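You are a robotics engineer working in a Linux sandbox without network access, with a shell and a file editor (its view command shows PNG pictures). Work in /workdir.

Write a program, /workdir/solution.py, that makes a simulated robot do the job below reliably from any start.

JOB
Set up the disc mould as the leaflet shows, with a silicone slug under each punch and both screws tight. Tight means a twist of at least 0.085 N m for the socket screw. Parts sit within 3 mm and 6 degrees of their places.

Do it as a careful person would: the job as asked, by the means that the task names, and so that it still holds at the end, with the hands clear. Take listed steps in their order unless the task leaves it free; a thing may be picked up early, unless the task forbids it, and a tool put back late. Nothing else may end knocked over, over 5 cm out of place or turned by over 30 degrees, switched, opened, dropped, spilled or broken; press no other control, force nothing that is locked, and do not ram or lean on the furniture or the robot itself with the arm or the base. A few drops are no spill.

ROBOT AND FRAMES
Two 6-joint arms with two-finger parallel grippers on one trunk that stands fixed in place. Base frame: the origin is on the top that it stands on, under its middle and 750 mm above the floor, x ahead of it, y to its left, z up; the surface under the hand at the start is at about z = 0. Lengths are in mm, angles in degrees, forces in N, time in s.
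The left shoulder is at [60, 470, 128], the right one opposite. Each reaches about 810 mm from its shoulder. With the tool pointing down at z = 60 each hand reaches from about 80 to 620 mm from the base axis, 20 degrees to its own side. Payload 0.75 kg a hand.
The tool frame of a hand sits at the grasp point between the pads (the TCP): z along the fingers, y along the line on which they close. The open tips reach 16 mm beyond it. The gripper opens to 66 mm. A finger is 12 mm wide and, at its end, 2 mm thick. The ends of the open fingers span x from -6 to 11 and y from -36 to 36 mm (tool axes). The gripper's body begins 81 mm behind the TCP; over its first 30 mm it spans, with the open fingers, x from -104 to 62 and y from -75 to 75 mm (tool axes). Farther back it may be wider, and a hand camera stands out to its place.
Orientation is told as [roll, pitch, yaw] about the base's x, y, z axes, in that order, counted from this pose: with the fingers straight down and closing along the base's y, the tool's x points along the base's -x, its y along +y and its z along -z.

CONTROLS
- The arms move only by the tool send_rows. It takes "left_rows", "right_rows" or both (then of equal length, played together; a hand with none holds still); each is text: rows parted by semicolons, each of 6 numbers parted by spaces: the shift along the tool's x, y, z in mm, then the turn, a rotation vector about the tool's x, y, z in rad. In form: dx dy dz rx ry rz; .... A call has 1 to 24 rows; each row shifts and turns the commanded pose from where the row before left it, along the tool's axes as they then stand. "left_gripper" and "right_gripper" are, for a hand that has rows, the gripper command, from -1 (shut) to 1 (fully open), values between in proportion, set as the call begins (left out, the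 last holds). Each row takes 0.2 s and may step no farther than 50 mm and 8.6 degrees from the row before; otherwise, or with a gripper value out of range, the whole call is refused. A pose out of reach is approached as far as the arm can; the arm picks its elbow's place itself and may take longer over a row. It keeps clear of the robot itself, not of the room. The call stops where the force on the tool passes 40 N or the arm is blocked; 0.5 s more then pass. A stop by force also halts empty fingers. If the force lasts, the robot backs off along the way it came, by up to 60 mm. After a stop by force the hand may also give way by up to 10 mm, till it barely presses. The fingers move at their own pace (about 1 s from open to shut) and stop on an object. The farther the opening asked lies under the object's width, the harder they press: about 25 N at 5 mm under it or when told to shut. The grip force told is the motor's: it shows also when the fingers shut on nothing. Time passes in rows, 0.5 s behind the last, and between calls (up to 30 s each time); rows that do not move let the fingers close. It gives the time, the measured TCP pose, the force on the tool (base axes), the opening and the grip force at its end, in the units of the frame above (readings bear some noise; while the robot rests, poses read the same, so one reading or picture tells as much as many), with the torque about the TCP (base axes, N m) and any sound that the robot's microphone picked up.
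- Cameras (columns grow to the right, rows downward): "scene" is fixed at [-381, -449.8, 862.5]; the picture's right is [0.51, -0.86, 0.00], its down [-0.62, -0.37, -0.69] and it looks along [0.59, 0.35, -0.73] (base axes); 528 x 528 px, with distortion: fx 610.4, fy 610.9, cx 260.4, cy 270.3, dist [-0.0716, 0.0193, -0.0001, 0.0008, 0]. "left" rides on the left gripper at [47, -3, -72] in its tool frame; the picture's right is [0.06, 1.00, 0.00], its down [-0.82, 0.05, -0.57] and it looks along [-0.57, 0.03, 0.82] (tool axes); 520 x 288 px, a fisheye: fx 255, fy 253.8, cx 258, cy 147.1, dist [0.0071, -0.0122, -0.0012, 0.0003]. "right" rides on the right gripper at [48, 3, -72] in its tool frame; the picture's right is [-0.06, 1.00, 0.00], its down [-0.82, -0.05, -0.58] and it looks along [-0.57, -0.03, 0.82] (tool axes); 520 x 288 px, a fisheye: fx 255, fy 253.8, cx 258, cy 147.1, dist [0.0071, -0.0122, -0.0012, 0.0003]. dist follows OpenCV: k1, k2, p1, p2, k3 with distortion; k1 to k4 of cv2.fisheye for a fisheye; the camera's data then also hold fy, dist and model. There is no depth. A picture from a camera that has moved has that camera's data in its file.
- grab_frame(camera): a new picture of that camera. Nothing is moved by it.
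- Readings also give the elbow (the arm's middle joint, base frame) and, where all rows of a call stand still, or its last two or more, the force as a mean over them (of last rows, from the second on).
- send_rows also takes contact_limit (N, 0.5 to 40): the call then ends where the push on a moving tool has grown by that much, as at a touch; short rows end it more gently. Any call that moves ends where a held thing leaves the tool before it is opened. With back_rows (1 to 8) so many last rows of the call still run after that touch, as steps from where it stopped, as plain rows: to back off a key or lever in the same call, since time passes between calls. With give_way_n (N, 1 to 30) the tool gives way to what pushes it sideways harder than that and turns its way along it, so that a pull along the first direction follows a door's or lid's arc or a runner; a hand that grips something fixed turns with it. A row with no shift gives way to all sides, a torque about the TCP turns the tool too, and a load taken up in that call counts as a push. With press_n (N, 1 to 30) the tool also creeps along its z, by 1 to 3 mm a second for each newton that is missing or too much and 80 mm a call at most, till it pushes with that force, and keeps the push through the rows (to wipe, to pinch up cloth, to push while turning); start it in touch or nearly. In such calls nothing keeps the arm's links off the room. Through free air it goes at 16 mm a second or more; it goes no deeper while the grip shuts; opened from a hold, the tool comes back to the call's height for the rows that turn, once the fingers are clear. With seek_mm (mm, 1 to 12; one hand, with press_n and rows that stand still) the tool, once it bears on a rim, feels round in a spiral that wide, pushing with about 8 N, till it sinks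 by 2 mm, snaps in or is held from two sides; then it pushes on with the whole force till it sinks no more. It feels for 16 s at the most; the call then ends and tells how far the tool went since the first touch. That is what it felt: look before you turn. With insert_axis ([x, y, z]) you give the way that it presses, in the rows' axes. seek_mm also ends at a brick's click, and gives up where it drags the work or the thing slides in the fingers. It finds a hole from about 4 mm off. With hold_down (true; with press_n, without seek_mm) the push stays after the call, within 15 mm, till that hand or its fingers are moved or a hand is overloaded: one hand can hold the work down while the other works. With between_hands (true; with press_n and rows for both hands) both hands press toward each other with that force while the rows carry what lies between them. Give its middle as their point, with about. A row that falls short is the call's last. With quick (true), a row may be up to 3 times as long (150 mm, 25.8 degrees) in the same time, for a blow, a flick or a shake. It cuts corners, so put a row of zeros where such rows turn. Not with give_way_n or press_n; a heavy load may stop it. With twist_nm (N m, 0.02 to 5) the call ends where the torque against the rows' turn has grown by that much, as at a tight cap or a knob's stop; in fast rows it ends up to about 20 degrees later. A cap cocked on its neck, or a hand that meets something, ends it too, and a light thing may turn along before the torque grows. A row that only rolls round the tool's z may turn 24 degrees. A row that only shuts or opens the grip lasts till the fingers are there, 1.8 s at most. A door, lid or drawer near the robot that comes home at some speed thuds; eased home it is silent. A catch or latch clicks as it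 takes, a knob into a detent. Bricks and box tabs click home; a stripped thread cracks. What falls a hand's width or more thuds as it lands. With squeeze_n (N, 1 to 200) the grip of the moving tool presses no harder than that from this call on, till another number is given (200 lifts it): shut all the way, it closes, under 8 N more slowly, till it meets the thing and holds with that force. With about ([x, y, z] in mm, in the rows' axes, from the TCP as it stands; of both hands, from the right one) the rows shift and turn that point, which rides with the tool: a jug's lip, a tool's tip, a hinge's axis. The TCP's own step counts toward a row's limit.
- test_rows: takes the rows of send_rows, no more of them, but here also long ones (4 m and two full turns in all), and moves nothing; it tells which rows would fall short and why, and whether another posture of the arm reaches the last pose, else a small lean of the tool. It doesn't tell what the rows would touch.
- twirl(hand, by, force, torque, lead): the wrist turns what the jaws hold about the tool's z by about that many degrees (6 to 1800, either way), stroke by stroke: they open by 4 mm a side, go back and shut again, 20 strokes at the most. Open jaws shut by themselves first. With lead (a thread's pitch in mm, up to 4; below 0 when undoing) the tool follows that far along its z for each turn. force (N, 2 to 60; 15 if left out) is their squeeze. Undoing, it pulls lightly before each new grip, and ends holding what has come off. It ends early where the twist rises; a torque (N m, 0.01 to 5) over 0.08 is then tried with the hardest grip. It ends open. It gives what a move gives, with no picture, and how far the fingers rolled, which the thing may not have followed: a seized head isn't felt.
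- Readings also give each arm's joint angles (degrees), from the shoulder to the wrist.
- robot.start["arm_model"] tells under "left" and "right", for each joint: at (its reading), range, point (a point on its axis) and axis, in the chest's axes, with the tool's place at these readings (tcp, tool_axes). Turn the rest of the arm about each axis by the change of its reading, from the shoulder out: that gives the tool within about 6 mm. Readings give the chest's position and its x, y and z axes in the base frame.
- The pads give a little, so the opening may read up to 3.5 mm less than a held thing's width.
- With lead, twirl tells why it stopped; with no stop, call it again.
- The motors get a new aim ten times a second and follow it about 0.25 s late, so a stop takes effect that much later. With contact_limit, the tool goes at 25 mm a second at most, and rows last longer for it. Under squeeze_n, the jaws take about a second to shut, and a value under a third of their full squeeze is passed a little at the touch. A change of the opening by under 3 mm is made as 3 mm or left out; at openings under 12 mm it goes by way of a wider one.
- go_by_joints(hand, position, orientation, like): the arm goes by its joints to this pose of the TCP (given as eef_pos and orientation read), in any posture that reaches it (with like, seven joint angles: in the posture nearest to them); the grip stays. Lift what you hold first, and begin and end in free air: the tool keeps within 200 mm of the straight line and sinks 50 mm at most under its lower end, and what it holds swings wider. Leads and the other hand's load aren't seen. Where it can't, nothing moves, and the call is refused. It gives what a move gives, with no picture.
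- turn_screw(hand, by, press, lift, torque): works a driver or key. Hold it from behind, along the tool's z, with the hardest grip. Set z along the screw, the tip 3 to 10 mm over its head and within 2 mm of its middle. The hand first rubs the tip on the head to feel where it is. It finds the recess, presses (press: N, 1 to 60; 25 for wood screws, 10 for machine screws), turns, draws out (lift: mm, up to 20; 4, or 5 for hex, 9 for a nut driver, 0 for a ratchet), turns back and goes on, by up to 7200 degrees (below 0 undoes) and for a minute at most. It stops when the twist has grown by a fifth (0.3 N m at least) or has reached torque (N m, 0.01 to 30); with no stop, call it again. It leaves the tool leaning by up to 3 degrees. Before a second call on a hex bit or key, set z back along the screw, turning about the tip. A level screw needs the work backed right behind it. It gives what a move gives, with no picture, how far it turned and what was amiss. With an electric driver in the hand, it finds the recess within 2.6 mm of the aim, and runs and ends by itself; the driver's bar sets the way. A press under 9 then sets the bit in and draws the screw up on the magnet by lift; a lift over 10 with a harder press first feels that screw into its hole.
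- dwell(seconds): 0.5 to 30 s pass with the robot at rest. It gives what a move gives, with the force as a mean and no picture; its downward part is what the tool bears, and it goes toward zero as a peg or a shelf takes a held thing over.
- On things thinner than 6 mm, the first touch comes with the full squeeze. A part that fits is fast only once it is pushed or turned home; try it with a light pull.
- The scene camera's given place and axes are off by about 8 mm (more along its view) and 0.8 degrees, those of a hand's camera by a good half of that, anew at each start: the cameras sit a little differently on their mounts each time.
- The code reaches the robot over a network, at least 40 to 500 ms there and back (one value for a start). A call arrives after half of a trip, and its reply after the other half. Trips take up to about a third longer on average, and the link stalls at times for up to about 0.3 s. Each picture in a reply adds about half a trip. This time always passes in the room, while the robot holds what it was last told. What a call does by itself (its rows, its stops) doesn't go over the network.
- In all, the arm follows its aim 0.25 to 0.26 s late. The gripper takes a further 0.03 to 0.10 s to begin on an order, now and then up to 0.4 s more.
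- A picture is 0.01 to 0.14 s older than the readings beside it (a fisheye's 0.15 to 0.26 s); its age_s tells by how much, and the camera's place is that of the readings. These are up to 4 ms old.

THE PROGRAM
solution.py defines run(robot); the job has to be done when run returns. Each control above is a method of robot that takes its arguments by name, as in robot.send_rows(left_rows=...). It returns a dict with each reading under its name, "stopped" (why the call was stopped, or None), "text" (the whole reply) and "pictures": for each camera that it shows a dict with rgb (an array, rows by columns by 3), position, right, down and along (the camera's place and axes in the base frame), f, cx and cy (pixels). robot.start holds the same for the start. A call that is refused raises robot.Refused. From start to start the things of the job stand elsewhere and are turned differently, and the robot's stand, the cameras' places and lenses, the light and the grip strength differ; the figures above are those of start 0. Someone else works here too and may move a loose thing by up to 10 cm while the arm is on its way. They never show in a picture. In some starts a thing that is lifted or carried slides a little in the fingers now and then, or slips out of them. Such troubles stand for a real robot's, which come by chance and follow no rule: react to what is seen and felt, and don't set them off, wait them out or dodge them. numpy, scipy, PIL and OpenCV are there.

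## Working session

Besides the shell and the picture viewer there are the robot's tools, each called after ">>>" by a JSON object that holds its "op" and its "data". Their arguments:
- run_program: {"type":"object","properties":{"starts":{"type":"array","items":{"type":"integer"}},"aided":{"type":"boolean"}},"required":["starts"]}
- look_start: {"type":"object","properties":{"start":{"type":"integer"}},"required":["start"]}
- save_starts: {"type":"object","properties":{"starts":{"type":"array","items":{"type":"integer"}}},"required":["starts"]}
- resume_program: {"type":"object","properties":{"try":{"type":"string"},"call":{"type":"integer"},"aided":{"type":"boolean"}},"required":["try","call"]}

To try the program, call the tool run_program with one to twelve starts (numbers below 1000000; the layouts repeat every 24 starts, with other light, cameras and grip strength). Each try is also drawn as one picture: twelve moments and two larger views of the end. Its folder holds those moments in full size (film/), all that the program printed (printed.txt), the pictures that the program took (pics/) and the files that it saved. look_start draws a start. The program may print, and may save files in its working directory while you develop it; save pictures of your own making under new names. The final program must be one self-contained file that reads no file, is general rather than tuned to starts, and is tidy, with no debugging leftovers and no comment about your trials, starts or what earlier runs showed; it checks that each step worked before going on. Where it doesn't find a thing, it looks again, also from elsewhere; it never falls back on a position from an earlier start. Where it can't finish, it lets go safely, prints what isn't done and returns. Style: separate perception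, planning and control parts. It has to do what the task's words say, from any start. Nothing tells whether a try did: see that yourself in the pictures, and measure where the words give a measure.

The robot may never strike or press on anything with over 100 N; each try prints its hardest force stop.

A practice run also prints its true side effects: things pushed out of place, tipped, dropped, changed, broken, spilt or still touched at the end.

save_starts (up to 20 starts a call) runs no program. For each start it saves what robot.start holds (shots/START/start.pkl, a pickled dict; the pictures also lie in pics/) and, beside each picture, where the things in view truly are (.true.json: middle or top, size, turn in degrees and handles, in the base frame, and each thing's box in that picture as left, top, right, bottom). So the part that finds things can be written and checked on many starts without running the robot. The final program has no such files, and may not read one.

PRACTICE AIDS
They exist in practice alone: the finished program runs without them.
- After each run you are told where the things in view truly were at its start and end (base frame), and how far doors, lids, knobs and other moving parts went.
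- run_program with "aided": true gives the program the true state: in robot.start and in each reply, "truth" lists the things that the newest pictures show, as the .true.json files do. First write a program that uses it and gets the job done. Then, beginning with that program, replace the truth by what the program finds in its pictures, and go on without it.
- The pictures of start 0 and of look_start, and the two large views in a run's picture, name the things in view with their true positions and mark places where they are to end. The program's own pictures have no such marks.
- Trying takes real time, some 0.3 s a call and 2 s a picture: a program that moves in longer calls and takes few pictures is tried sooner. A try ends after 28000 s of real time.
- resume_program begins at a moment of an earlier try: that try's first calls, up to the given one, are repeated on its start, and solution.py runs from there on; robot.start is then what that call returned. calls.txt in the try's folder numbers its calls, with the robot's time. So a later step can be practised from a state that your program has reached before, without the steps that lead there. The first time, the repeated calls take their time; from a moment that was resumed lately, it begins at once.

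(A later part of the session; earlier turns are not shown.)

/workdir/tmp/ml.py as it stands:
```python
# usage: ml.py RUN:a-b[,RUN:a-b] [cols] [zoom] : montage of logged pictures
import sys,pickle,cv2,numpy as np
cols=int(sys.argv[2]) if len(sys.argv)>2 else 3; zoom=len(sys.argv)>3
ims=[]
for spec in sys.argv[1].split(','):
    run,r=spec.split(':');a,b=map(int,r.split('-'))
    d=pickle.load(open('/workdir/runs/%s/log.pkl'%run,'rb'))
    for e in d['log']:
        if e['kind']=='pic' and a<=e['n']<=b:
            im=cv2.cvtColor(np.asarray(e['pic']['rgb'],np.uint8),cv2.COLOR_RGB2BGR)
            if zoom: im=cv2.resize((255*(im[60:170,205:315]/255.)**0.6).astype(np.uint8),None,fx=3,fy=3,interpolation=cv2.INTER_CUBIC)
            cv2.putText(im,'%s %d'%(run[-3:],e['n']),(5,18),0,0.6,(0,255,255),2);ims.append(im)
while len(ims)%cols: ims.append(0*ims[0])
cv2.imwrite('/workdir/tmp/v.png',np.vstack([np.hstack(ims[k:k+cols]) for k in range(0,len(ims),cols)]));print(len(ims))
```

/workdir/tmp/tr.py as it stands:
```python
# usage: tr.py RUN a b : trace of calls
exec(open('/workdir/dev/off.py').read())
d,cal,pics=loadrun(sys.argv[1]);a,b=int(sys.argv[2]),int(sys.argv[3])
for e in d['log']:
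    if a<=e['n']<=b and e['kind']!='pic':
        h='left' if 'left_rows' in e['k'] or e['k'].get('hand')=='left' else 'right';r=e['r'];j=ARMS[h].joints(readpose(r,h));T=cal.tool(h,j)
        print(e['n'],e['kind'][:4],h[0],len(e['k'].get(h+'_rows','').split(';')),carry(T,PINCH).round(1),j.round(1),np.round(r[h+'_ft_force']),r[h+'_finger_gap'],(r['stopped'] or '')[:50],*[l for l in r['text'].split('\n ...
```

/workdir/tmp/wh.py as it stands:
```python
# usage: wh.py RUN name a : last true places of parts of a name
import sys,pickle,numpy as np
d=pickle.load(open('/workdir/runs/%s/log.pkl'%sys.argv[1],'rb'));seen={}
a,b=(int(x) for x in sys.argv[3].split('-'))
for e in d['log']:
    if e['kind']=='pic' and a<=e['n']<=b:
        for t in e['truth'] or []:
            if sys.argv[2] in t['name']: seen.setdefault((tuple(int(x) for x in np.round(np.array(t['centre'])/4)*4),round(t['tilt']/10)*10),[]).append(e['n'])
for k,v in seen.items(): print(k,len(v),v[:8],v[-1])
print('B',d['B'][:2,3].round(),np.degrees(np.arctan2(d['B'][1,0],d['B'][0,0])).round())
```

```bash
cd /workdir; cat tmp/nv.sh; ls runs | grep ^050; tmp/nv.sh 050_start145 900 1221 | head -120
```

```text
#!/bin/bash
# nv.sh RUN a b : condensed notes between call numbers
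awk -v a=$2 -v b=$3 '$1>=a && $1<=b' /workdir/runs/$1/notes.txt | grep -v -E "group|target|peck| gap | held | sunk [0-9]|centred|cands|== |judge|cocked|astray \[\]" | cut -c1-${4:-130}
050_start136
050_start137
050_start138
050_start139
050_start140
050_start141
050_start142
050_start143
050_start144
050_start145
050_start146
050_start147
 900   shut 10.6 24.8 [ 1.89  0.96 -0.03]
 905 FORCED DROP carry pillar [ 225.24 -261.34   68.06]
 908 TROUBLE Trouble DROP carry 
 923 TROUBLE Trouble the pillar is not home 
 941   spare pillar 0.34 0.71 [-1.13 -1.06  0.    0.08  0.05 -0.  ]
 941   spare pillar 0.26 0.68 [-0.91 -0.44  0.    0.09  0.   -0.  ]
 941   spare pillar 0.23 0.71 [ 0.14 -0.86  0.01 -0.03 -0.04 -0.  ]
 941   spare pillar 0.20 0.71 [ 0.95 -2.02  0.04  0.02  0.05  0.  ]
 941   spare pillar 0.38 0.71 [-0.31  0.22 -0.02  0.08  0.    0.  ]
 941   spare pillar 0.55 0.73 [ 0.68  0.49  0.    0.13 -0.06 -0.  ]
 941   spare pillar 0.20 0.71 [-0.11 -3.37  0.09  0.05 -0.03  0.  ]
 941 gleam 0.55 [ 177.54 -250.46    5.85]
 941 near pillar [ 225. -259.  155.] 4 (array([ 177.54, -250.46,    5.85]), 90)
 941  take pillar right 88 -12 11.7 29.7 look [ 167.95 -288.93    5.85] 90
 945 gleam 0.56 [ 178.46 -248.48    5.85]
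 947 gleam 0.57 [ 178.86 -247.52    5.85]
 953   shut 10.6 24.9 [-0.58 -0.31 -0.56]
 955 TROUBLE Askew this grasp of the pillar does not suit its seat 
 957  put down [ 300.35 -220.      5.85] 90 89
 967  take pillar right -40 180 11.7 29.7 look [ 300.95 -219.74    5.85] 90
 972 gleam 0.45 [ 328.8  -215.82    5.85]
 974 gleam 0.36 [ 328.82 -216.01    5.85]
 989 TROUBLE Trouble the fingers do not get to the pillar 
 991  take pillar right -40 180 11.7 29.7 look [ 300.95 -219.74    5.85] 90
 995 gleam 0.44 [ 328.8  -216.88    5.85]
 997 gleam 0.39 [ 328.81 -216.01    5.85]
1012 TROUBLE Trouble the fingers do not get to the pillar 
1014  take pillar right 88 0 11.7 29.7 look [ 300.95 -219.74    5.85] 90
1019 gleam 0.56 [ 345.76 -219.      5.85]
1021 gleam 0.55 [ 344.7  -219.12    5.85]
1030   shut 10.6 25.4 [1.39 0.86 1.98]
1032 TROUBLE Askew this grasp of the pillar does not suit its seat 
1034  put down [ 300.35 -220.      5.85] 90 86
1045  take pillar right 88 0 11.7 29.7 look [ 301.01 -220.49    5.85] 90
1049 gleam 0.57 [ 344.76 -219.61    5.85]
1051 gleam 0.57 [ 344.76 -219.75    5.85]
1060   shut 11.0 24.8 [1.91 1.44 2.06]
1080   spare pillar 0.17 0.68 [ 0.57 -0.56  0.   -0.04  0.01 -0.  ]
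1080 gleam 0.62 [ 341.27 -216.66    5.85]
1080 near pillar [ 343. -217.   44.] 4 (array([ 341.27, -216.66,    5.85]), 90)
1080  take pillar right 88 0 11.7 29.7 look [ 301.62 -216.66    5.85] 90
1084 gleam 0.56 [ 346.43 -216.8     5.85]
1086 gleam 0.56 [ 345.37 -216.94    5.85]
1095   shut 11.0 25.2 [1.47 1.75 2.02]
1097 TROUBLE Askew this grasp of the pillar does not suit its seat 
1099  put down [ 300.35 -220.      5.85] 90 87
1109  take pillar right 88 0 11.7 29.7 look [ 300.38 -219.25    5.85] 90
1113 gleam 0.55 [ 345.19 -218.29    5.85]
1115 gleam 0.56 [ 344.13 -218.43    5.85]
1124   shut 11.0 24.7 [2.59 1.03 2.09]
1126 TROUBLE Askew this grasp of the pillar does not suit its seat 
1128  put down [ 300.35 -220.      5.85] 90 87
1139  take pillar right 88 0 11.7 29.7 look [ 300.86 -219.51    5.85] 90
1143 gleam 0.56 [ 344.61 -218.55    5.85]
1145 gleam 0.57 [ 344.61 -218.69    5.85]
1154   shut 10.6 25.2 [2.17 1.21 2.17]
1174   spare pillar 0.19 0.68 [ 4.32 -2.04 -0.01 -0.01  0.01  0.  ]
1174   spare pillar 0.16 0.38 [ 0.57  0.06 -0.01  0.02  0.03 -0.  ]
1174 gleam 0.61 [ 341.45 -215.31    5.85]
1174 near pillar [ 345. -217.   43.] 4 (array([ 341.45, -215.31,    5.85]), 90)
1174  take pillar right 88 0 11.7 29.7 look [ 301.8  -215.31    5.85] 90
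1178 gleam 0.56 [ 345.55 -215.45    5.85]
1180 gleam 0.56 [ 345.55 -215.59    5.85]
1189   shut 11.0 24.7 [1.65 1.96 2.07]
1191 TROUBLE Askew this grasp of the pillar does not suit its seat 
1193  put down [ 300.35 -220.      5.85] 90 88
1204  take pillar right 88 0 11.7 29.7 look [ 300.84 -219.24    5.85] 90
1208 gleam 0.56 [ 343.53 -219.24    5.85]
1210 gleam 0.55 [ 344.59 -219.39    5.85]
1219   shut 10.6 25.0 [1.32 1.84 1.89]
1221 TROUBLE Askew this grasp of the pillar does not suit its seat 
1221 END this grasp of the pillar does not suit its seat
```

```bash
cd /workdir; awk '$1>=967 && $1<=990' runs/050_start145/notes.txt | cut -c1-200; python tmp/tr.py 050_start145 972 989 | cut -c1-220; python tmp/wh.py 050_start145 pillar 970-990 | head; ls runs/050_start145/pics | awk -F_ '$1>=970 && $1<=996'
```

```text
 967 == set in the pillar at (56.0, -13.0) 
 967  take pillar right -40 180 11.7 29.7 look [ 300.95 -219.74    5.85] 90
 972 gleam 0.45 [ 328.8  -215.82    5.85]
 974 gleam 0.36 [ 328.82 -216.01    5.85]
 989 TROUBLE Trouble the fingers do not get to the pillar 
 989 == set in the pillar at (56.0, -13.0) recover
973 send r 3 [ 379.8 -217.8   22.2] [  27.9   49.6   64.1   22.   111.6 -146.3] [14.  6. -4.] 30.0 
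975 send r 6 [ 362.3 -219.2    9. ] [  28.9   47.    71.3   21.2  106.3 -149.1] [15.  7.  2.] 29.6 
976 send r 1 [ 359.8 -220.     9. ] [  29.    47.3   71.4   21.3  106.9 -149.2] [ 3. -3.  9.] 30.0 
977 send r 1 [ 359.7 -220.1    9. ] [  29.    47.3   71.4   21.2  107.  -149.2] [ 8. -1. 13.] 30.0 
978 send r 1 [ 359.8 -220.1    8.9] [  29.    47.6   71.    21.3  107.4 -149.2] [ 5. -4. 16.] 30.0 
979 send r 1 [ 359.8 -220.2    8.8] [  29.    47.6   71.    21.3  107.4 -149.2] [ 6. -5. 20.] 30.0 
980 send r 1 [ 359.8 -220.2    8.8] [  29.    47.7   70.9   21.2  107.5 -149.2] [15. -2. 22.] 30.0 
981 send r 1 [ 359.8 -220.3    8.7] [  29.    47.6   71.    21.3  107.4 -149.2] [11. -8. 26.] 30.0 
982 go_b r 1 [ 359.7 -219.8    9.1] [  29.    47.7   70.8   21.3  107.6 -149.3] [4. 1. 2.] 30.0 
983 send r 1 [ 359.7 -219.8    9. ] [  29.    47.7   70.9   21.3  107.5 -149.2] [ 1. -1.  8.] 30.0 
984 send r 1 [ 359.8 -219.9    9. ] [  29.    47.7   70.9   21.3  107.5 -149.3] [-2. -6. 11.] 30.0 
985 send r 1 [ 359.8 -219.9    9. ] [  29.    47.7   70.8   21.3  107.6 -149.3] [ 0. -6. 15.] 30.0 
986 send r 1 [ 359.9 -219.9    8.9] [  29.    48.    70.4   21.4  108.  -149.2] [-2. -9. 17.] 29.6 
987 send r 1 [ 359.9 -220.     8.9] [  29.    48.1   70.3   21.3  108.1 -149.2] [ 0. -9. 21.] 29.6 
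988 send r 1 [ 359.9 -220.     8.9] [  29.    48.2   70.3   21.4  108.2 -149.2] [11. -4. 25.] 29.6 
989 go_b r 1 [ 359.8 -219.7    9.1] [  29.    48.1   70.3   21.4  108.2 -149.3] [3. 1. 3.] 29.6 
((164, 60, 48), 0) 2 [972, 974] 974
((336, -216, 8), 90) 2 [972, 974] 974
B [155. -20.] -93.0
970_right.json
970_right.png
973_right.json
973_right.png
976_right.json
976_right.png
979_right.json
979_right.png
987_right.json
987_right.png
990_right.json
990_right.png
993_right.json
993_right.png
```

```bash
cd /workdir; tmp/nv.sh 050_start144 575 2500 170 | grep -v "spare" | head -120
```

```text
 575   shut 14.3 32.6 [-0.21  0.23  0.01]
 580 FORCED DROP carry slug [140.09 -85.03  54.72]
 583 TROUBLE Trouble DROP carry 
 598 TROUBLE Trouble the slug is not home 
 616 astray ['0.64 4.0 43']
 616 near slug [138. -85.  97.] 4 (array([153.85, -57.41,   8.3 ]), 90)
 616  take slug right -16 30 16.6 34.6 look [ 170.59 -338.2     0.  ] 0
 626   shut 14.3 33.5 [-0.44  1.01 -0.5 ]
 628 TROUBLE Askew this grasp of the slug does not suit its seat 
 630  put down [ 140. -120.    0.] 0 -18
 641  take slug right 0 75 16.6 34.6 look [ 140.6  -118.25    0.  ] 0
 654   shut 14.3 32.9 [ 0.07  0.8  -0.21]
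 695   sunk to 45.2
 699  take slug right 80 12 16.6 34.6 look [155.23 -52.44   8.3 ] 90
 715   shut 14.3 32.9 [0.49 1.4  1.66]
 717 TROUBLE Askew this grasp of the slug does not suit its seat 
 719  put down [136.36 -96.36   8.3 ] 90 82
 730  take slug right -40 180 16.6 34.6 look [137.16 -94.98   8.3 ] 90
 737 TROUBLE Absent the slug is not where it was 
 755 astray ['0.72 4.0 60']
 755 near slug [141. -99.   8.] 4 (array([144.13, -97.3 ,   8.3 ]), 90)
 755  take slug right -40 180 16.6 34.6 look [140.33 -93.82   8.3 ] 90
 762 TROUBLE Absent the slug is not where it was 
 780 astray ['0.66 4.0 47']
 780 near slug [144. -97.   8.] 4 (array([143.88, -97.33,   8.3 ]), 90)
 801  take slug right 0 75 16.6 34.6 look [143.36 -96.05   0.  ] 0
 807 TROUBLE Absent the slug is not where it was 
 825 astray ['0.73 4.0 62']
 825 near slug [143. -96.   5.] 4 (array([144.81, -97.94,   8.3 ]), 90)
 846  take slug right 0 120 16.6 34.6 look [142.99 -95.4    0.  ] 0
 859   shut 15.7 33.0 [ 0.16  1.39 -0.31]
 866 TROUBLE Trouble the slug has turned in the fingers 
 869 TROUBLE Askew the slug lies askew in the hand 
 871  put down [ 140. -100.    0.] 0 -16
 880      sunk -0.7 lag 0.0 3.9
 895 TROUBLE Trouble the slug is not home 
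 897  take slug right 0 120 16.6 34.6 look [140.39 -98.79   0.  ] 0
 909   shut 16.2 32.4 [ 0.75  0.42 -0.15]
 927      sunk -1.0 lag 3.6 5.2
 927   sunk to 41.8
 943 TROUBLE Trouble the slug is not home 
 969 suspects slug [[259.0, -395.0, 28.0], [252.0, -338.0, 28.0], [152.0, -33.0, 9.0], [126.0, -0.0, 8.0], [39.0, -45.0, 8.0], [102.0, -288.0, 9.0], [107.0, -211.0, 9.0],
 983 astray ['0.58 2.2 17']
 983 near slug [ 259. -395.   28.] 4 (array([ 316.51, -348.12,    7.74]), 71)
 983 TROUBLE Cornered no grasp suits the slug 
 985 TROUBLE Trouble there is no room to get at the slug 
1000 astray ['0.66 3.0 35']
1000 near slug [ 317. -348.    8.] 4 (array([ 325.69, -310.35,   16.42]), 74)
1000 TROUBLE Cornered no grasp suits the slug 
1002  shove slug right [ 325.69 -310.35   16.42] [ 322.77 -292.56   10.04] [ 317.61 -334.55   10.04] 20
1027 near slug [ 326. -310.   16.] 4 None
1048 suspects slug [[259.0, -395.0, 28.0], [252.0, -338.0, 28.0], [153.0, -33.0, 9.0], [124.0, 5.0, 8.0], [107.0, -211.0, 9.0], [38.0, -48.0, 9.0], [184.0, -76.0, 9.0], [
1062 near slug [ 252. -338.   28.] 4 None
1075 near slug [153. -33.   9.] 4 None
1104 suspects slug [[163.0, 406.0, 8.0], [452.0, 311.0, 48.0], [109.0, 365.0, 8.0], [197.0, 458.0, 9.0], [262.0, 546.0, 9.0], [226.0, 543.0, 8.0], [301.0, 542.0, 9.0], [1
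1117 near slug [163. 406.   8.] 4 None
1130 near slug [452. 311.  48.] 4 None
1150 suspects slug [[254.0, -341.0, 26.0], [251.0, -391.0, 30.0], [37.0, -44.0, 7.0], [100.0, 81.0, 10.0], [102.0, -287.0, 5.0], [276.0, -417.0, 9.0], [186.0, -76.0, 6.0]
1164 near slug [ 37. -44.   7.] 4 None
1180 near slug [100.  81.  10.] 4 None
1180 TROUBLE Absent no slug is in sight 
1180 END no slug is in sight
1184  take punch right 8 135 23.9 41.9 look [  98.23 -194.26    0.  ] 0
1197   shut 23.8 33.1 [1.95 0.25 0.52]
1202 FORCED DROP carry punch [140.68 -90.35  68.25]
1205 TROUBLE Trouble DROP carry 
1220 TROUBLE Trouble the punch is not home 
1238 astray ['0.73 4.0 102']
1238 near punch [141. -91. 121.] 4 (array([144.47, -89.82,  13.35]), 0)
1238  take punch right 8 75 23.9 41.9 look [144.47 -89.82   0.  ] 0
1251   shut 23.5 33.2 [0.14 0.53 0.39]
1283   sunk to 41.4
1287  take punch right 24 300 23.9 41.9 look [  91.64 -278.98    0.  ] 0
1297   shut 23.8 33.4 [ 0.77  0.39 -0.44]
1330   sunk to 41.6
1334  take pillar right -8 45 11.7 29.7 look [ 250.51 -313.1     4.  ] 0
1346   shut 10.6 33.0 [0.65 0.49 0.71]
1351 FORCED DROP carry pillar [246.92 -90.11 100.45]
1354 TROUBLE Trouble DROP carry 
1369 TROUBLE Trouble the pillar is not home 
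1387 gleam 0.36 [ 281.48 -133.39    5.85]
1387 near pillar [248. -94. 191.] 4 (array([ 281.48, -133.39,    5.85]), 90)
1387  take pillar right -8 60 11.7 29.7 look [ 252.2  -363.07    4.  ] 0
1397   shut 10.9 32.8 [ 0.19 -0.09 -0.5 ]
1436      sunk -0.0 lag 10.1 12.7
1436   sunk to 10.5
1440  take pillar right 88 0 11.7 29.7 look [ 293.73 -171.1     5.85] 90
1444 gleam 0.41 [ 281.34 -145.19    5.85]
1446 gleam 0.43 [ 279.87 -143.17    5.85]
1450   shut 7.6 33.1 [ 0.4   0.76 -0.07]
1450 TROUBLE Absent the fingers have missed the pillar 
1469 gleam 0.36 [ 281.73 -136.44    5.85]
1469 near pillar [ 281. -133.    6.] 4 (array([ 281.73, -136.44,    5.85]), 90)
1469  take pillar right -96 180 11.7 29.7 look [ 295.29 -173.69    5.85] 90
1473 gleam 0.40 [ 278.41 -142.94    5.85]
1475 gleam 0.40 [ 276.57 -136.28    5.85]
1482   shut 7.8 33.4 [2.01 1.91 0.19]
1482 TROUBLE Absent the fingers have missed the pillar 
1501 gleam 0.38 [ 285.28 -139.49    5.85]
1501 astray ['0.71 4.0 92']
1501 near pillar [ 282. -136.    6.] 4 (array([ 278.46, -134.2 ,   21.08]), 65)
1501  take pillar right -48 192 11.7 29.7 look [ 296.46 -165.45    4.61] 65
1515   shut 10.4 33.2 [ 1.13  0.42 -1.25]
1542      sunk -0.1 lag 0.8 2.0
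1542   sunk to 7.9
1548  take press plate left 0 180 50.0 66.0 look [280.28 214.99   0.  ] 0
1560   shut 49.6 32.6 [-0.73 -1.03 -0.09]
1562   face 46 26
1587   sunk to 67.8
1609   play 0.83 0.41 0.92 97 [-0.24  1.69 -0.18 -0.    0.01 -0.5 ] [-0.2   0.43]
1612   play 0.86 0.52 0.91 81 [-0.    1.01 -0.04 -0.    0.   -0.36] [-0.2   0.43]
1615   play 0.87 0.33 0.92 96 [ 0.04  1.18 -0.11 -0.    0.   -0.32] [-0.2   0.43]
1618   play 0.87 0.91 0.93 59 [ 0.18  0.73 -0.07 -0.    0.   -0.03] [-0.2   0.43]
1618  take thermometer right 16 15 29.2 47.2 look [ 254.15 -421.04    4.  ] 0
1634   shut 28.3 32.9 [1.   0.12 1.77]
1639 FORCED DROP carry thermometer [ 286.18 -402.03   91.26]
1642 TROUBLE Trouble DROP carry 
1657 TROUBLE Trouble the thermometer is not home 
1675 astray ['0.67 3.9 117']
1675 near thermometer [ 288. -401.  165.] 4 (array([ 333.76, -445.29,   23.25]), 180)
```

```bash
cd /workdir; tmp/nv.sh 050_start144 1675 2500 200 | head -70; python tmp/tr.py 050_start144 1700 1730 | cut -c1-160 | tail -22;  python tmp/wh.py 050_start144 slug 927-1180 | head; python tmp/ml.py 050_start145:970-993 3
```

```text
1675   spare thermometer 0.11 1.00 [-3.34 -0.3  -0.05  0.   -0.02  0.  ]
1675   spare thermometer 0.23 0.95 [ 2.35 -5.57 -0.01 -0.01 -0.02  0.  ]
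1675   spare thermometer 0.19 0.94 [-3.96  2.63  0.02 -0.03 -0.01 -0.  ]
1675   spare thermometer 0.30 0.90 [ 7.63 -2.77 -0.01 -0.03 -0.    0.  ]
1675 astray ['0.67 3.9 117']
1675 near thermometer [ 288. -401.  165.] 4 (array([ 333.76, -445.29,   23.25]), 180)
1675  take thermometer right -136 210 29.2 47.2 look [ 333.76 -445.29   46.5 ] 180
1680   spare thermometer 0.51 1.00 [-1.26  3.22  0.14  0.06  0.15  0.  ]
1682   spare thermometer 0.54 1.00 [-0.28 -0.33  0.24  0.04 -0.08  0.  ]
1691   shut 28.3 32.7 [ 1.13 -2.76  0.99]
1693 TROUBLE Askew this grasp of the thermometer does not suit its seat 
1695  put down [  96.75 -100.     14.6 ] 90 -134
1695 TROUBLE NoWay the right arm finds no free way 
1698 TROUBLE Askew this grasp of the thermometer does not suit its seat 
1700  put down [  96.75 -100.     14.6 ] 90 -134
1700 TROUBLE NoWay the right arm finds no free way 
1703 TROUBLE Askew this grasp of the thermometer does not suit its seat 
1705  put down [  96.75 -100.     14.6 ] 90 -134
1705 TROUBLE NoWay the right arm finds no free way 
1708 TROUBLE Askew this grasp of the thermometer does not suit its seat 
1710  put down [  96.75 -100.     14.6 ] 90 -134
1710 TROUBLE NoWay the right arm finds no free way 
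1713 TROUBLE Askew this grasp of the thermometer does not suit its seat 
1715  put down [  96.75 -100.     14.6 ] 90 -134
1715 TROUBLE NoWay the right arm finds no free way 
1715 END the right arm finds no free way
1717  put down [  96.75 -100.     14.6 ] 90 -134
1719  put down [  96.75 -100.     14.6 ] 90 -134
1721  put down [  96.75 -100.     14.6 ] 90 -134
1707 send r 2 [ 335.5 -446.3  137.8] [  -4.6   13.3   97.6   11.4  107.  -154.5] [-1. -1. -1.] 28.3 
1709 send r 1 [ 335.6 -446.3  137.8] [  -4.6   13.3   97.6   11.4  107.  -154.5] [-0. -0. -0.] 28.3 
1710 send r 2 [ 335.7 -446.4  137.9] [  -4.6   13.3   97.6   11.3  107.1 -154.5] [-2. -0. -1.] 28.3 
1711 send r 1 [ 335.8 -446.5  138.1] [  -4.7   13.2   97.6   11.4  107.  -154.5] [-1.  0. -1.] 28.3 
1712 send r 2 [ 335.9 -446.5  138.1] [  -4.7   13.2   97.6   11.4  107.  -154.5] [-2. -0. -1.] 28.3 
1714 send r 1 [ 336.  -446.5  138.2] [  -4.6   13.2   97.6   11.3  107.  -154.5] [-3.  0. -1.] 28.3 
1715 send r 2 [ 336.3 -447.1  137.8] [  -4.6   13.3   97.5   11.2  106.9 -154.5] [ 1. -1. -1.] 28.3 
1716 send r 1 [ 336.5 -447.2  137.9] [  -4.6   13.2   97.5   11.1  106.9 -154.4] [-1.  0. -0.] 28.3 
1717 send r 2 [ 336.6 -447.2  137.9] [  -4.6   13.2   97.5   11.1  106.8 -154.4] [-1. -0. -1.] 28.3 
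1718 send r 1 [ 336.8 -447.2  138.1] [  -4.6   13.2   97.4   11.   106.8 -154.4] [ 1.  0. -0.] 28.3 
1719 send r 2 [ 337.  -447.8  137.9] [  -4.6   13.2   97.4   10.9  106.8 -154.3] [ 1. -0. -1.] 28.3 
1720 send r 1 [ 337.4 -447.9  138. ] [  -4.6   13.1   97.4   10.9  106.7 -154.4] [-2.  0. -2.] 28.3 
1721 send r 2 [ 337.5 -447.9  138. ] [  -4.6   13.1   97.3   10.9  106.7 -154.4] [-1.  0. -1.] 28.3 
1722 send r 1 [ 338.6 -448.3  134.8] [  -4.5   13.2   97.6   10.7  105.8 -154.5] [ 2. -1.  3.] 28.3 
1723 send r 1 [ 338.9 -448.4  133.2] [  -4.5   13.3   97.8   10.6  105.5 -154.6] [-1.  1.  2.] 28.3 
1724 send r 1 [ 338.8 -448.4  131.8] [  -4.6   13.5   97.9   10.6  105.4 -154.6] [1. 0. 3.] 28.3 
1725 send r 1 [ 338.8 -448.5  131.6] [  -4.6   13.4   97.9   10.6  105.3 -154.6] [-3.  0. -1.] 28.3 
1726 send r 1 [ 338.7 -448.7  131.7] [  -4.5   13.4   97.9   10.5  105.4 -154.6] [-2. -0. -1.] 37.5 
1727 send r 9 [ 339.2 -448.8  190.5] [  -4.5   10.2   90.6   11.6  115.2 -151.5] [ 2.  0. -5.] 37.5 
1728 send r 1 [ 339.7 -449.1  190.1] [  -4.5   10.1   90.6   11.5  115.  -151.5] [-2.  1. -2.] 37.5 
1729 send r 2 [ 339.8 -449.9  190. ] [  -4.5   10.2   90.5   11.3  115.  -151.4] [-0.  0. -3.] 37.5 
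1730 go_b r 1 [ 340.  -449.8  190. ] [  -4.5   10.1   90.5   11.3  114.9 -151.4] [-3.  1. -1.] 37.5 
((176, 8, 36), 0) 70 [931, 934, 937, 940, 943, 951, 954, 957] 1180
((220, -52, 52), 120) 70 [931, 934, 937, 940, 943, 951, 954, 957] 1180
((200, -24, 36), 0) 70 [931, 934, 937, 940, 943, 951, 954, 957] 1180
B [205. -34.] -54.0
3
```

```bash
cd /workdir; tmp/nv.sh 050_start143 945 1700 170 | head -90; cat src/50_hand.py
```

```text
 946   shut 28.4 33.2 [-0.14  1.66 -0.88]
 951 FORCED DROP seat thermometer [ 215.61 -145.06   61.83]
 954 TROUBLE Trouble DROP seat 
 969 TROUBLE Trouble the thermometer is not home 
 987 astray ['0.59 3.8 62']
 987 near thermometer [ 219. -145.  133.] 4 (array([ 233.63, -157.11,   14.6 ]), 90)
 987  take thermometer right -90 168 5.8 23.8 look [ 238.33 -134.34   14.6 ] 90
 991   spare thermometer 0.63 0.95 [ 0.28  0.06 -0.2  -0.69  0.14 -0.84]
 993   spare thermometer 0.62 0.93 [-0.27 -0.46 -0.07  0.09 -0.02  0.82]
 999   shut 4.4 33.2 [ 0.38  1.52 -0.16]
1001 TROUBLE Askew this grasp of the thermometer does not suit its seat 
1003  put down [  88.88 -119.26    3.  ] 73 -87
1014  take thermometer right -40 168 29.2 47.2 look [  89.6  -117.79    3.  ] 73
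1018   spare thermometer 0.74 1.00 [-4.39 -1.04 -0.07  0.02  0.01 -5.42]
1020   spare thermometer 0.69 1.00 [-1.83  1.41  0.28  0.09 -0.05 -2.91]
1027   shut 29.1 32.9 [-1.04  0.37 -0.3 ]
1109   sunk to 23.4
1125 TROUBLE Trouble the thermometer is not home 
1154   spare thermometer 0.42 1.00 [ -5.04 -10.55  -0.     0.02  -0.     0.  ]
1154   spare thermometer 0.22 0.78 [ 1.34 -6.32  0.02  0.04  0.01  0.  ]
1154   spare thermometer 0.28 0.77 [-6.13  0.71 -0.08  0.01 -0.04 -0.  ]
1154   spare thermometer 0.25 0.68 [ 0.84 -1.01  0.03  0.01  0.    0.  ]
1154 suspects thermometer [[273.0, -156.0, 21.0], [185.0, -116.0, 31.0], [275.0, -292.0, 26.0], [238.0, -147.0, 13.0], [281.0, -346.0, 36.0], [261.0, -189.0, 47.0], [37.0
1167   spare thermometer 0.20 0.75 [ 0.07  0.11 -0.    0.02 -0.01  0.  ]
1167 astray ['0.71 3.9 136']
1167 near thermometer [ 273. -156.   21.] 4 (array([ 275.65, -158.58,   23.25]), 180)
1167  take thermometer right -144 285 29.2 47.2 look [ 275.65 -158.58   46.5 ] 180
1172   spare thermometer 0.74 0.56 [ 0.21  0.66 -0.34  0.4  -0.16  0.  ]
1174   spare thermometer 0.65 0.48 [ 0.45  1.72 -0.24  0.24  0.06  0.  ]
1182   shut 28.2 33.0 [ 0.26 -0.04  1.37]
1184 TROUBLE Askew this grasp of the thermometer does not suit its seat 
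1186  put down [  80.3  -111.37   23.95] 102 -145
1195      sunk -1.1 lag -0.5 3.1
1198  take thermometer right 80 0 29.2 47.2 look [  79.29 -111.01   14.6 ] 90
1203   spare thermometer 0.43 0.88 [-0.69 -1.75  0.11 -0.17  0.3  -0.01]
1203 TROUBLE Absent the thermometer is not where it was 
1221 astray ['0.62 4.0 83']
1221 near thermometer [ 99. -99.  15.] 4 (array([  90.61, -105.28,    9.8 ]), 73)
1221  take thermometer right 72 0 29.2 47.2 look [  71.33 -116.36    3.  ] 73
1225   spare thermometer 0.75 0.92 [-0.23 -0.8   0.15 -0.08  0.14  0.95]
1227   spare thermometer 0.62 0.91 [ 0.09  0.28 -0.22  0.2  -0.33  0.06]
1231   shut 28.2 33.4 [-0.16  0.49 -0.16]
1233 TROUBLE Askew this grasp of the thermometer does not suit its seat 
1235  put down [121.48 -94.25   3.  ] 73 71
1245      sunk -2.0 lag -0.3 3.8
1248  take thermometer right 32 -12 29.2 47.2 look [122.44 -93.82   3.  ] 73
1252   spare thermometer 0.60 1.00 [ 3.02 -0.07  0.02 -0.14  0.52 -1.26]
1254   spare thermometer 0.49 1.00 [-0.56 -0.67 -0.16 -0.02  0.08 -1.45]
1254 TROUBLE Absent the thermometer is not where it was 
1272 astray ['0.66 4.0 95']
1272 near thermometer [ 101. -100.   10.] 4 (array([102.75, -99.02,   9.8 ]), 73)
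1296   spare thermometer 0.44 1.00 [ -3.15 -11.68  -0.     0.02  -0.01   0.  ]
1296   spare thermometer 0.22 0.79 [ 1.38 -6.15  0.02  0.03  0.01  0.  ]
1296   spare thermometer 0.24 0.77 [-5.19  1.61 -0.1   0.   -0.01  0.  ]
1296   spare thermometer 0.25 0.73 [ 1.17 -0.4   0.03 -0.    0.02  0.  ]
1296 suspects thermometer [[100.0, -98.0, 10.0], [68.0, -80.0, 13.0], [99.0, -134.0, 24.0], [185.0, -116.0, 31.0], [134.0, -106.0, 13.0], [275.0, -292.0, 26.0], [223.0, -
1309   spare thermometer 0.17 0.82 [-1.7  -0.84 -0.01  0.02 -0.    0.  ]
1309   spare thermometer 0.16 0.73 [ 1.43  0.11  0.02  0.02  0.05 -0.  ]
1309 near thermometer [ 275. -292.   26.] 4 None
1322   spare thermometer 0.14 0.96 [-1.49 -0.37 -0.01  0.01 -0.01  0.  ]
1322   spare thermometer 0.21 0.62 [-1.98 -0.87 -0.02  0.03  0.    0.  ]
1322   spare thermometer 0.09 1.00 [-0.5   0.28 -0.   -0.   -0.01  0.  ]
1322   spare thermometer 0.19 0.73 [-3.68  0.28 -0.03  0.   -0.02  0.  ]
1322 near thermometer [ 280. -346.   36.] 4 None
1351 suspects thermometer [[450.0, 329.0, 45.0], [86.0, -92.0, 19.0], [457.0, 366.0, 22.0], [2.0, 366.0, 9.0], [259.0, 550.0, 9.0], [196.0, 455.0, 11.0], [221.0, 546.0, 1
1363 near thermometer [450. 329.  45.] 4 None
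1376 near thermometer [457. 366.  22.] 4 None
1399   spare thermometer 0.40 1.00 [ 1.52  0.38  0.01  0.    0.01 -0.  ]
1399   spare thermometer 0.22 0.76 [ 1.04  2.17 -0.   -0.03 -0.02 -0.  ]
1399 suspects thermometer [[94.0, -110.0, 25.0], [67.0, -88.0, 11.0], [128.0, -104.0, 13.0], [204.0, -120.0, 32.0], [280.0, -342.0, 26.0], [274.0, -298.0, 26.0], [42.0, -
1412 astray ['0.66 3.5 76']
1412 near thermometer [ 42. -57.  23.] 4 (array([102.32, -99.24,   9.8 ]), 73)
1425 astray ['0.57 3.8 56']
1425 near thermometer [ 170. -110.   13.] 4 (array([102.38, -98.95,   9.8 ]), 73)
1425 TROUBLE Absent no thermometer is in sight 
1439 TROUBLE Trouble the thermometer is not home 
1465   spare thermometer 0.43 1.00 [-4.51 -9.44 -0.01  0.02 -0.01  0.  ]
1465   spare thermometer 0.22 0.78 [ 0.65 -4.16  0.01  0.01 -0.    0.  ]
1465   spare thermometer 0.28 0.77 [-5.92  1.09 -0.09  0.01 -0.04 -0.  ]
1465   spare thermometer 0.25 0.55 [-0.99 -0.57 -0.01  0.01 -0.02 -0.  ]
1465 suspects thermometer [[100.0, -99.0, 10.0], [68.0, -80.0, 13.0], [185.0, -116.0, 31.0], [102.0, -135.0, 38.0], [134.0, -106.0, 13.0], [223.0, -119.0, 32.0], [275.0, 
1478 astray ['0.68 1.5 41']
1478 near thermometer [ 223. -119.   32.] 4 (array([102.03, -98.06,   9.8 ]), 73)
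1491   spare thermometer 0.19 0.80 [-2.16 -1.02 -0.03  0.02 -0.    0.  ]
1491   spare thermometer 0.18 0.73 [ 1.59  0.54  0.    0.01  0.05 -0.  ]
1491 near thermometer [ 275. -292.   26.] 4 None
1517 suspects thermometer [[458.0, 314.0, 35.0], [94.0, -90.0, 21.0], [458.0, 363.0, 27.0], [2.0, 366.0, 9.0], [259.0, 550.0, 9.0], [221.0, 546.0, 10.0], [196.0, 455.0, 1
1530 near thermometer [  2. 366.   9.] 4 None
1544 near thermometer [259. 550.   9.] 4 None
1568   spare thermometer 0.40 1.00 [ 1.85  0.52 -0.   -0.01  0.01  0.  ]


# ======================================================================================================
# Control: one hand
# ======================================================================================================

def read_pose(reply, side):
    angles = Rotation.from_euler("xyz", reply[f"{side}_orientation"], degrees=True)
    return pose(reply[f"{side}_eef_pos"], angles.as_matrix() @ TOOL_DOWN)


def rows_between(commands):
    return [step_of(inv(a) @ b) for a, b in zip(commands, commands[1:])]


class Hand:
    """Takes a hand to true poses. Its commands lead the soft joints by their sag and their friction."""

    FRICTION = np.array([0.17, 0.7, 0.33, 0.2, 0.25, 0.2])
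    ROWS_PER_CALL = 24

    def __init__(self, robot, side, calibration):
        self.robot, self.side, self.calibration = robot, side, calibration
        self.arm = calibration.arms[side]
        self.reply = robot.start
        self.command = read_pose(self.reply, side)
        self.heading = np.zeros(6)
        self.held = None

    @property
    def joints(self):
        return self.arm.joints(read_pose(self.reply, self.side))

    @property
    def tool(self):
        return self.calibration.tool(self.side, self.joints)

    @property
    def opening(self):
        return self.reply[f"{self.side}_finger_gap"]

    @property
    def squeeze(self):
        return self.reply[f"{self.side}_gripper_force"]

    @property
    def force(self):
        return np.array(self.reply[f"{self.side}_ft_force"])

    @property
    def fell_short(self):
        """Whether the robot has cut the last rows short, to spare its own body or a joint."""
        return "out of reach" in self.reply["text"]

    def grips(self, width):
        """Whether the shut fingers are on a thing of this width."""
        return -3.8 < self.opening - width < 1.8

    def call(self, control, **arguments):
        """Calls a control of the robot. Returns why it was stopped, if it was."""
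        try:
            self.reply = control(**arguments)
        except self.robot.Refused as refusal:
            raise Trouble(f"the {self.side} arm refused a move: {refusal}") from None
        if self.reply["stopped"]:
            self.command = read_pose(self.reply, self.side)
        return self.reply["stopped"]

    def send(self, rows, **options):
        """Sends rows. Returns why they were stopped, if they were."""
        for first in range(0, len(rows), self.ROWS_PER_CALL):
            part = rows[first:first + self.ROWS_PER_CALL]
            text = "; ".join(" ".join(f"{value:.5f}" for value in row) for row in part)
            stopped = self.call(self.robot.send_rows, **{f"{self.side}_rows": text}, **options)
            if stopped:
                return stopped
            if self.fell_short:
                self.command = self.command_for(self.joints)
                break
            for row in part:
                self.command = self.command @ step_pose(row)
        return None

    def insist(self, stopped):
        if stopped:
            raise Trouble(f"the {self.side} arm was {stopped}")

    def set_opening(self, opening):
        self.send(np.zeros((1, 6)), **{f"{self.side}_gripper": float(np.clip(2 * opening / WIDEST_OPENING - 1, -1, 1))})

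    def command_for(self, joints):
        _, points, _ = self.arm.chain(joints)
        reach = norm((points[4] - points[1])[:2]) / 450
        return self.arm.tool(joints + np.array([0, -0.9 * reach, -0.47, 0, -0.15, 0]) + self.FRICTION * self.heading)

    def rows_along(self, path):
        """Rows that take the joint readings along a path."""
        before, commands = self.joints, [self.command]
        for joints in path:
            moves = np.abs(joints - before) > 0.04
            self.heading = np.where(moves, np.sign(joints - before), self.heading)
            before, start = np.where(moves, joints, before), commands[-1]
            step = step_of(inv(start) @ self.command_for(joints))
            count = int(max(norm(step[:3]) / 48, norm(step[3:]) / 0.147)) + 1
            commands += [start @ step_pose(step * (k + 1) / count) for k in range(count)]
        return rows_between(commands)

    def follow(self, path):
        """Follows a path of joint readings, and comes to rest."""
        self.insist(self.send([*self.rows_along(path), np.zeros(6)]))

    def relax(self):
        """Commands the arm to stay where it is, so that it presses on nothing."""
        self.heading[:] = 0
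        self.insist(self.send(self.rows_along([self.joints])))

    def regain_step(self):
        """Relaxes the arm by a command that is not a step from the last one, since a sum of rows drifts."""
        self.heading[:] = 0
        command = self.command_for(self.joints)
        angles = Rotation.from_matrix(command[:3, :3] @ TOOL_DOWN).as_euler("xyz", degrees=True)
        try:
            self.insist(self.call(self.robot.go_by_joints, hand=self.side, position=command[:3, 3].tolist(),
                                  orientation=angles.tolist(), like=self.reply[f"{self.side}_joint angles"]))
            self.command = command
        except Trouble:
            self.relax()

    def swing(self, *stations):
        """Goes through these joint readings in free air."""
        self.regain_step()
        stations = (self.joints,) + stations
        self.follow([joints for a, b in zip(stations, stations[1:]) for joints in self.arm.between(a, b)])

    def slide(self, target, pace=12.0):
        """Goes straight to a true pose, by so many mm a row."""
        start = self.tool
        step = step_of(inv(start) @ target)
        count = int(max(norm(step[:3]), 200 * norm(step[3:])) / pace) + 1
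        tools = [start @ step_pose(step * (k + 1) / count) for k in range(count)]
        self.follow([self.calibration.joints(self.side, tool) for tool in tools])

    def rise(self, height):
        """Goes straight up; or back along the fingers, where the robot will not have that."""
        self.slide(shifted(self.tool, UP * height), 8)
        if self.fell_short:
            self.slide(drawn_back(self.tool, height), 8)

    def turn_joints(self, turns, **options):
        """Turns the joints' commands by these degrees, one row each. The other joints keep theirs, and stay stuck.

        Returns why it was stopped, if it was.
        """
        aim, commands = self.arm.joints(self.command), [self.command]
        for change in turns:
            heading = np.where(np.abs(change) > 1e-6, np.sign(change), self.heading)
            aim = aim + change + 0.8 * self.FRICTION * (heading - self.heading)
            self.heading = heading
            commands.append(self.arm.tool(aim))
        return self.send(rows_between(commands), **options)

    def nudge(self, *turns):
        self.insist(self.turn_joints(turns))

    def slopes(self, point):
        """Shift of a point of the tool, and turn of the tool, per degree of each joint."""
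        tool = self.tool
        return self.arm.jacobian(self.arm.joints(tool), carry(tool, point))

    def home_in(self, target, weights=1.0):
        """Takes the point between the fingertips to a place near by. Returns what it still misses by, so weighted."""
        for attempt in range(6):
            miss, slopes = target - carry(self.tool, PINCH), self.slopes(PINCH)
            turns = steering(slopes, miss)
            turns *= norm(slopes[:3] * turns, axis=0) > 0.7 + 0.1 * attempt
            if not turns.any():
                break
            self.nudge(np.clip(0.7 * turns, -0.8, 0.8))
        else:
            self.regain_step()
        if self.heading.any():
            self.relax()
        return norm((target - carry(self.tool, PINCH)) * weights)

    def look(self):
        data = self.robot.grab_frame(camera=self.side)["pictures"][self.side]
        picture = Picture(data, self.side, self.joints, self.opening)
        if self.side in self.calibration.mounts:
            picture.mask_fingers(self.calibration.mount(self.side))
        return picture
```

View /workdir/tmp/v.png

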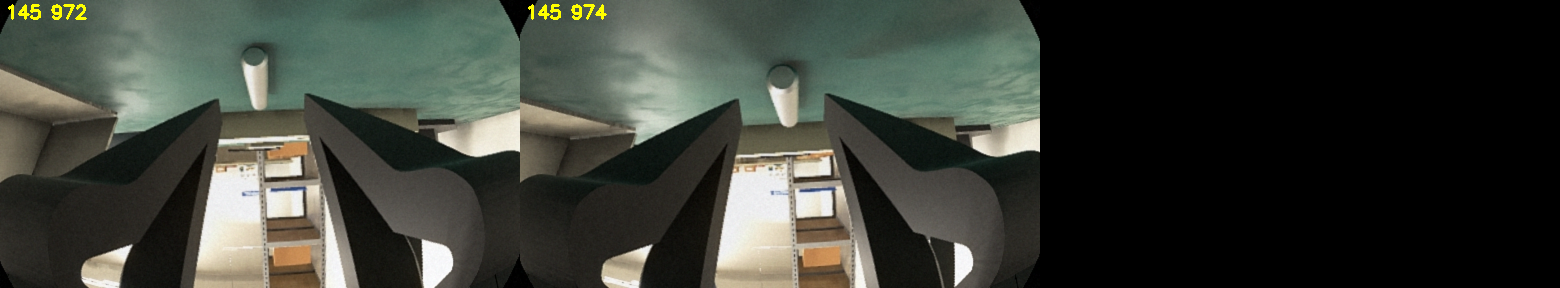

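```bash
cd /workdir; cat tmp/as.py; ls runs/050_start144/*.pkl | tail -8; cat src/30_kin.py; cat dev/e32.py | head -70
```

```text
# usage: as.py RUN state a b shape x y : find_astray on logged pictures
import sys,types,pickle,numpy as np,os
os.system('cd /workdir; cat src/[0-8]*.py dev/devlib.py > /tmp/m.py')
M=types.ModuleType('solution');sys.modules['solution']=M;exec(compile(open('/tmp/m.py').read(),'/tmp/m.py','exec'),M.__dict__)
globals().update({k:v for k,v in M.__dict__.items() if not k.startswith('__')})
def setup(run,state,a,b):
    d=pickle.load(open('/workdir/runs/%s/log.pkl'%run,'rb'));job=load_state(None,'/workdir/runs/%s/state%d.pkl'%(run,state));cal=job.bench.calibration;P=[]
    for e in d['log']:
        if e['kind']=='pic' and a<=e['n']<=b:
            h=e['h'];p=Picture(e['pic'],h,cal.arms[h].joints(read_pose(e['r'],h)),e['r'][h+'_finger_gap']);p.mask_fingers(cal.mount(h));p.raw=e['pic']['rgb'];p.truth=e['truth'];P.append(p)
    return job,P
import glob
def at(run,n,k=4):
    run='/workdir/runs/'+run;d=pickle.load(open(run+'/log.pkl','rb'));E=[e for e in d['log'] if e['kind']=='pic' and e['n']<=n][-k:]
    st=max((int(f.split('_')[-1][:-4]),f) for f in glob.glob(run+'/state*_*.pkl') if int(f.split('_')[-1][:-4])<n)[1]
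    job=load_state(None,st);cal=job.bench.calibration;P=[]
    for e in E:
        h=e['h'];p=Picture(e['pic'],h,cal.arms[h].joints(read_pose(e['r'],h)),e['r'][h+'_finger_gap']);p.mask_fingers(cal.mount(h));p.truth=e['truth'];P.append(p)
    return job,P
runs/050_start144/state4_248.pkl
runs/050_start144/state4_270.pkl
runs/050_start144/state5_323.pkl
runs/050_start144/state7_357.pkl
runs/050_start144/state7_378.pkl
runs/050_start144/state7_392.pkl
runs/050_start144/state7_436.pkl
runs/050_start144/state7_460.pkl


# ======================================================================================================
# Planning: kinematics
# ======================================================================================================

SIDES = ("left", "right")
OTHER_SIDE = dict(zip(SIDES, SIDES[::-1]))
WAIST, SHOULDER, _, _, PITCH, ROLL = np.eye(6)


class Arm:
    """Kinematics of one arm. Joints, in degrees: waist, shoulder, elbow, forearm roll, wrist pitch, wrist roll."""

    UPPER = np.array([59.55, 0.0, 300.0])
    FOREARM = 300.0
    HAND = 199.7
    LOW = np.array([-170.0, -100.0, 22.0, -100.0, 12.0, -171.0])
    HIGH = np.array([170.0, 66.0, 165.0, 100.0, 122.0, 171.0])

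    def __init__(self, side):
        self.sign = 1 if side == "right" else -1
        self.shoulder = np.array([60.0, -470.0 * self.sign, 128.0])

    def chain(self, joints):
        """The joints' axes, a point on each, and the tool's pose."""
        s = self.sign
        local_axes = ((0, 0, s), (0, 1, 0), (0, 1, 0), (s, 0, 0), (0, 1, 0), (s, 0, 0))
        links = ((0, 0, 0), self.UPPER, (self.FOREARM, 0, 0), (0, 0, 0), (0, 0, 0), (self.HAND, 0, 0))
        rotation, point, axes, points = np.eye(3), self.shoulder, [], []
        for angle, axis, link in zip(np.radians(joints - np.array([0, 0, 90, 0, 0, 0])), local_axes, links):
            axes.append(rotation @ axis)
            points.append(point)
            rotation = rotation @ turn(np.multiply(axis, angle))
            point = point + rotation @ link
        return np.array(axes), np.array(points), pose(point, rotation @ turn((0, np.pi / 2, 0)))

    def tool(self, joints):
        return self.chain(joints)[2]

    def jacobian(self, joints, point=None):
        """Shift of a point on the tool and turn of the tool, per degree of each joint."""
        axes, points, tool = self.chain(joints)
        point = tool[:3, 3] if point is None else point
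        return np.radians(np.vstack([np.cross(axes, point - points).T, axes.T]))

    def joints(self, tool):
        """Joints for a tool pose, with the elbow up and the wrist bent down; stretched where out of reach."""
        wrist = tool[:3, 3] - self.HAND * tool[:3, 2] - self.shoulder
        azimuth = np.arctan2(wrist[1], wrist[0])
        upper, span = norm(self.UPPER), norm(wrist)
        at_shoulder = np.arccos(np.clip((upper ** 2 + span ** 2 - self.FOREARM ** 2) / (2 * upper * span), -1, 1))
        at_elbow = np.arccos(np.clip((upper ** 2 + self.FOREARM ** 2 - span ** 2) / (2 * upper * self.FOREARM), -1, 1))
        crank = np.arctan2(self.UPPER[0], self.UPPER[2])
        shoulder = np.pi / 2 - np.arcsin(wrist[2] / span) - at_shoulder - crank
        elbow = np.pi - at_elbow + crank
        forearm = turn(UP * azimuth) @ turn((0, shoulder + elbow - np.pi / 2, 0))
        m = forearm.T @ tool[:3, :3] @ turn((0, -np.pi / 2, 0))
        wrist_joints = (self.sign * np.arctan2(m[1, 0], -m[2, 0]), np.arccos(np.clip(m[0, 0], -1, 1)),
                        self.sign * np.arctan2(m[0, 1], m[0, 2]))
        return np.degrees(np.r_[self.sign * azimuth, shoulder, elbow, wrist_joints])

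    def margin(self, joints):
        """Degrees to the nearest joint limit."""
        return min((joints - self.LOW).min(), (self.HIGH - joints).min())

    def overhang(self, joints):
        """How far the top of the upper arm leans out behind the shoulder, away from the bench's middle."""
        return -self.UPPER[2] * np.sin(np.radians(joints[1])) * np.sin(np.radians(joints[0]))

    def between(self, start, end, pace=38.0):
        """Joints on the way from start to end, near enough to each other for one row each, slower at both ends."""
        samples = [self.tool(start + (end - start) * share) for share in np.linspace(0, 1, 5)]
        gaps = np.array([pose_gap(a, b) for a, b in zip(samples, samples[1:])])
        count = int(4 * max(norm(gaps[:, :3], axis=1).max(), 290 * norm(gaps[:, 3:], axis=1).max()) / pace) + 1
        shares = np.r_[0.4, np.arange(1, count), count - 0.4, count] / count
        return [start + (end - start) * share for share in shares]


def tool_at(place, heading, lean=0.0):
    """The tool's pose with its camera facing this way, and its fingers leaning forward; in degrees."""
    return pose(place, turn(UP * np.radians(heading)) @ turn((0, -np.radians(lean), 0)) @ TOOL_DOWN)


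def steering(slopes, shift, yaw=None):
    """The turns of waist, shoulder and one wrist joint that make a small shift; with the roll, also a small yaw."""
    axes, roll = ([0, 1, 2], []) if yaw is None else ([0, 1, 2, 5], [5])
    joints = max(([0, 1, wrist, *roll] for wrist in (3, 4)),
                 key=lambda chosen: abs(np.linalg.det(slopes[np.ix_(axes, chosen)])))
    turns = np.zeros(6)
    turns[joints] = np.linalg.solve(slopes[np.ix_(axes, joints)], np.r_[shift, 0, 0, yaw or 0][axes])
    return turns
# forced slips as they come by nature: at the lift, or at the end of the carry. Screws are not turned here.
SAVED=set();PLAN={};RNG=None;NOTE=[]
def checkpoint(job,step,trouble):
    robot=job.hands.of['left'].robot;k=leaflet_steps().index(step);robot.tag='%d %s'%(k,step)
    if not trouble:
        name='state%d_%d.pkl'%(k,robot.n);save_state(job,robot,name)
        if k not in SAVED and k%4==1: finish(job,robot)
        SAVED.add(k)
    if trouble and 'suit its seat' not in str(trouble):
        t=str(trouble);NOTE.append(' %d:%s'%(k,t[5:]) if t.startswith('DROP') else '.')
def finish(job,robot): dump(robot,cal=(job.bench.calibration.errors,job.bench.calibration.mounts),B=job.bench.mould and job.bench.mould.pose)
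def drop(hand,tool,kind):
    held=hand.held;lean=pose(PINCH)@pose(rotation=turn(np.radians(RNG.normal(0,(2,3,0)))))@pose(-PINCH)
    hand.slide(tool@lean,8);note('FORCED DROP',kind,held.shape.name,carry(hand.tool,held.place))
    hand.set_opening(held.width+10);hand.rise(35);hand.set_opening(0)
    raise Trouble('DROP '+kind)
def stepno(hand): return int(hand.robot.tag.split()[0] or 0)
_find=Fitter.find_hole
def find_hole(self,seat,over):
    hand=self.hands.at_work
    if PLAN.get(stepno(hand))=='seat':
        del PLAN[stepno(hand)];self.was_at_seat=True
        first=self.beside(over) if isinstance(seat.shape,Block) else over
        back=(hand.tool[:3,3]-first[:3,3])*(1,1,0);T=shifted(first,back/norm(back)*RNG.uniform(0,1)**1.5*45+RNG.normal(0,2,3)+UP*RNG.uniform(0,8))
        self.hands.travel(shifted(T,UP*12));drop(hand,T,'seat')
    if PLAN.get(stepno(hand))=='carry':
        del PLAN[stepno(hand)];self.was_at_seat=True
        first=self.beside(over) if isinstance(seat.shape,Block) else over;a=hand.arm.joints(hand.tool)
        b=self.hands.space(()).path(a,hand.arm.joints(first))[0];T=hand.arm.tool(a+(b-a)*RNG.uniform(0.1,0.85))
        hand.swing(hand.calibration.joints(hand.side,T));drop(hand,hand.tool,'carry')
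    return _find(self,seat,over)
Fitter.find_hole=find_hole
_take=Fitter.take
def take(self,seat,parts,look=True):
    _take(self,seat,parts,look);hand=self.hands.at_work
    if PLAN.get(stepno(hand))=='lift':
        del PLAN[stepno(hand)];drop(hand,shifted(hand.tool,RNG.normal(0,1.5,3)+UP*RNG.uniform(-12,12)),'lift')
Fitter.take=take
def run(robot):
    global RNG
    import traceback
    robot=Spy(robot);job=Job(robot);S=leaflet_steps();robot.tag='0'
    RNG=np.random.default_rng(int(abs(robot.start['right_eef_pos'][0]*100+robot.start['left_eef_pos'][1]*10)))
    for sh in (INSERT,RETAINER,SCREW,SLUG,PUNCH,PILLAR,PRESS_PLATE,THERMOMETER):
        ks=[k for k,s in enumerate(S) if s.action=='set in' and s.seat.shape is sh]
        if RNG.random()<0.8: PLAN[RNG.choice(ks)]=str(RNG.choice(['lift','carry','seat'],p=[.4,.45,.15]))
    job.done|={s for s in S if s.action in('start','tighten')};job.ATTEMPTS=12
    try:
        while job.open_steps:
            try: job.work()
            except Trouble as e:
                note('END',e);st=job.open_steps[0];NOTE.append('END%d'%S.index(st))
                job.stand_down();job.done.add(st);job.fitter.was_at_seat=False
                if st.seat is None or st.seat.shape in(INSERT,RETAINER): break
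                if st.seat.shape is SLUG: job.done|={s for s in S if s.seat and s.seat.shape is PUNCH and s.seat.place==st.seat.place}
        job.stand_down()
    except Exception: note(traceback.format_exc());NOTE.append('CRASH '+robot.tag)
    finally: finish(job,robot);print(''.join(NOTE)[:500])
```

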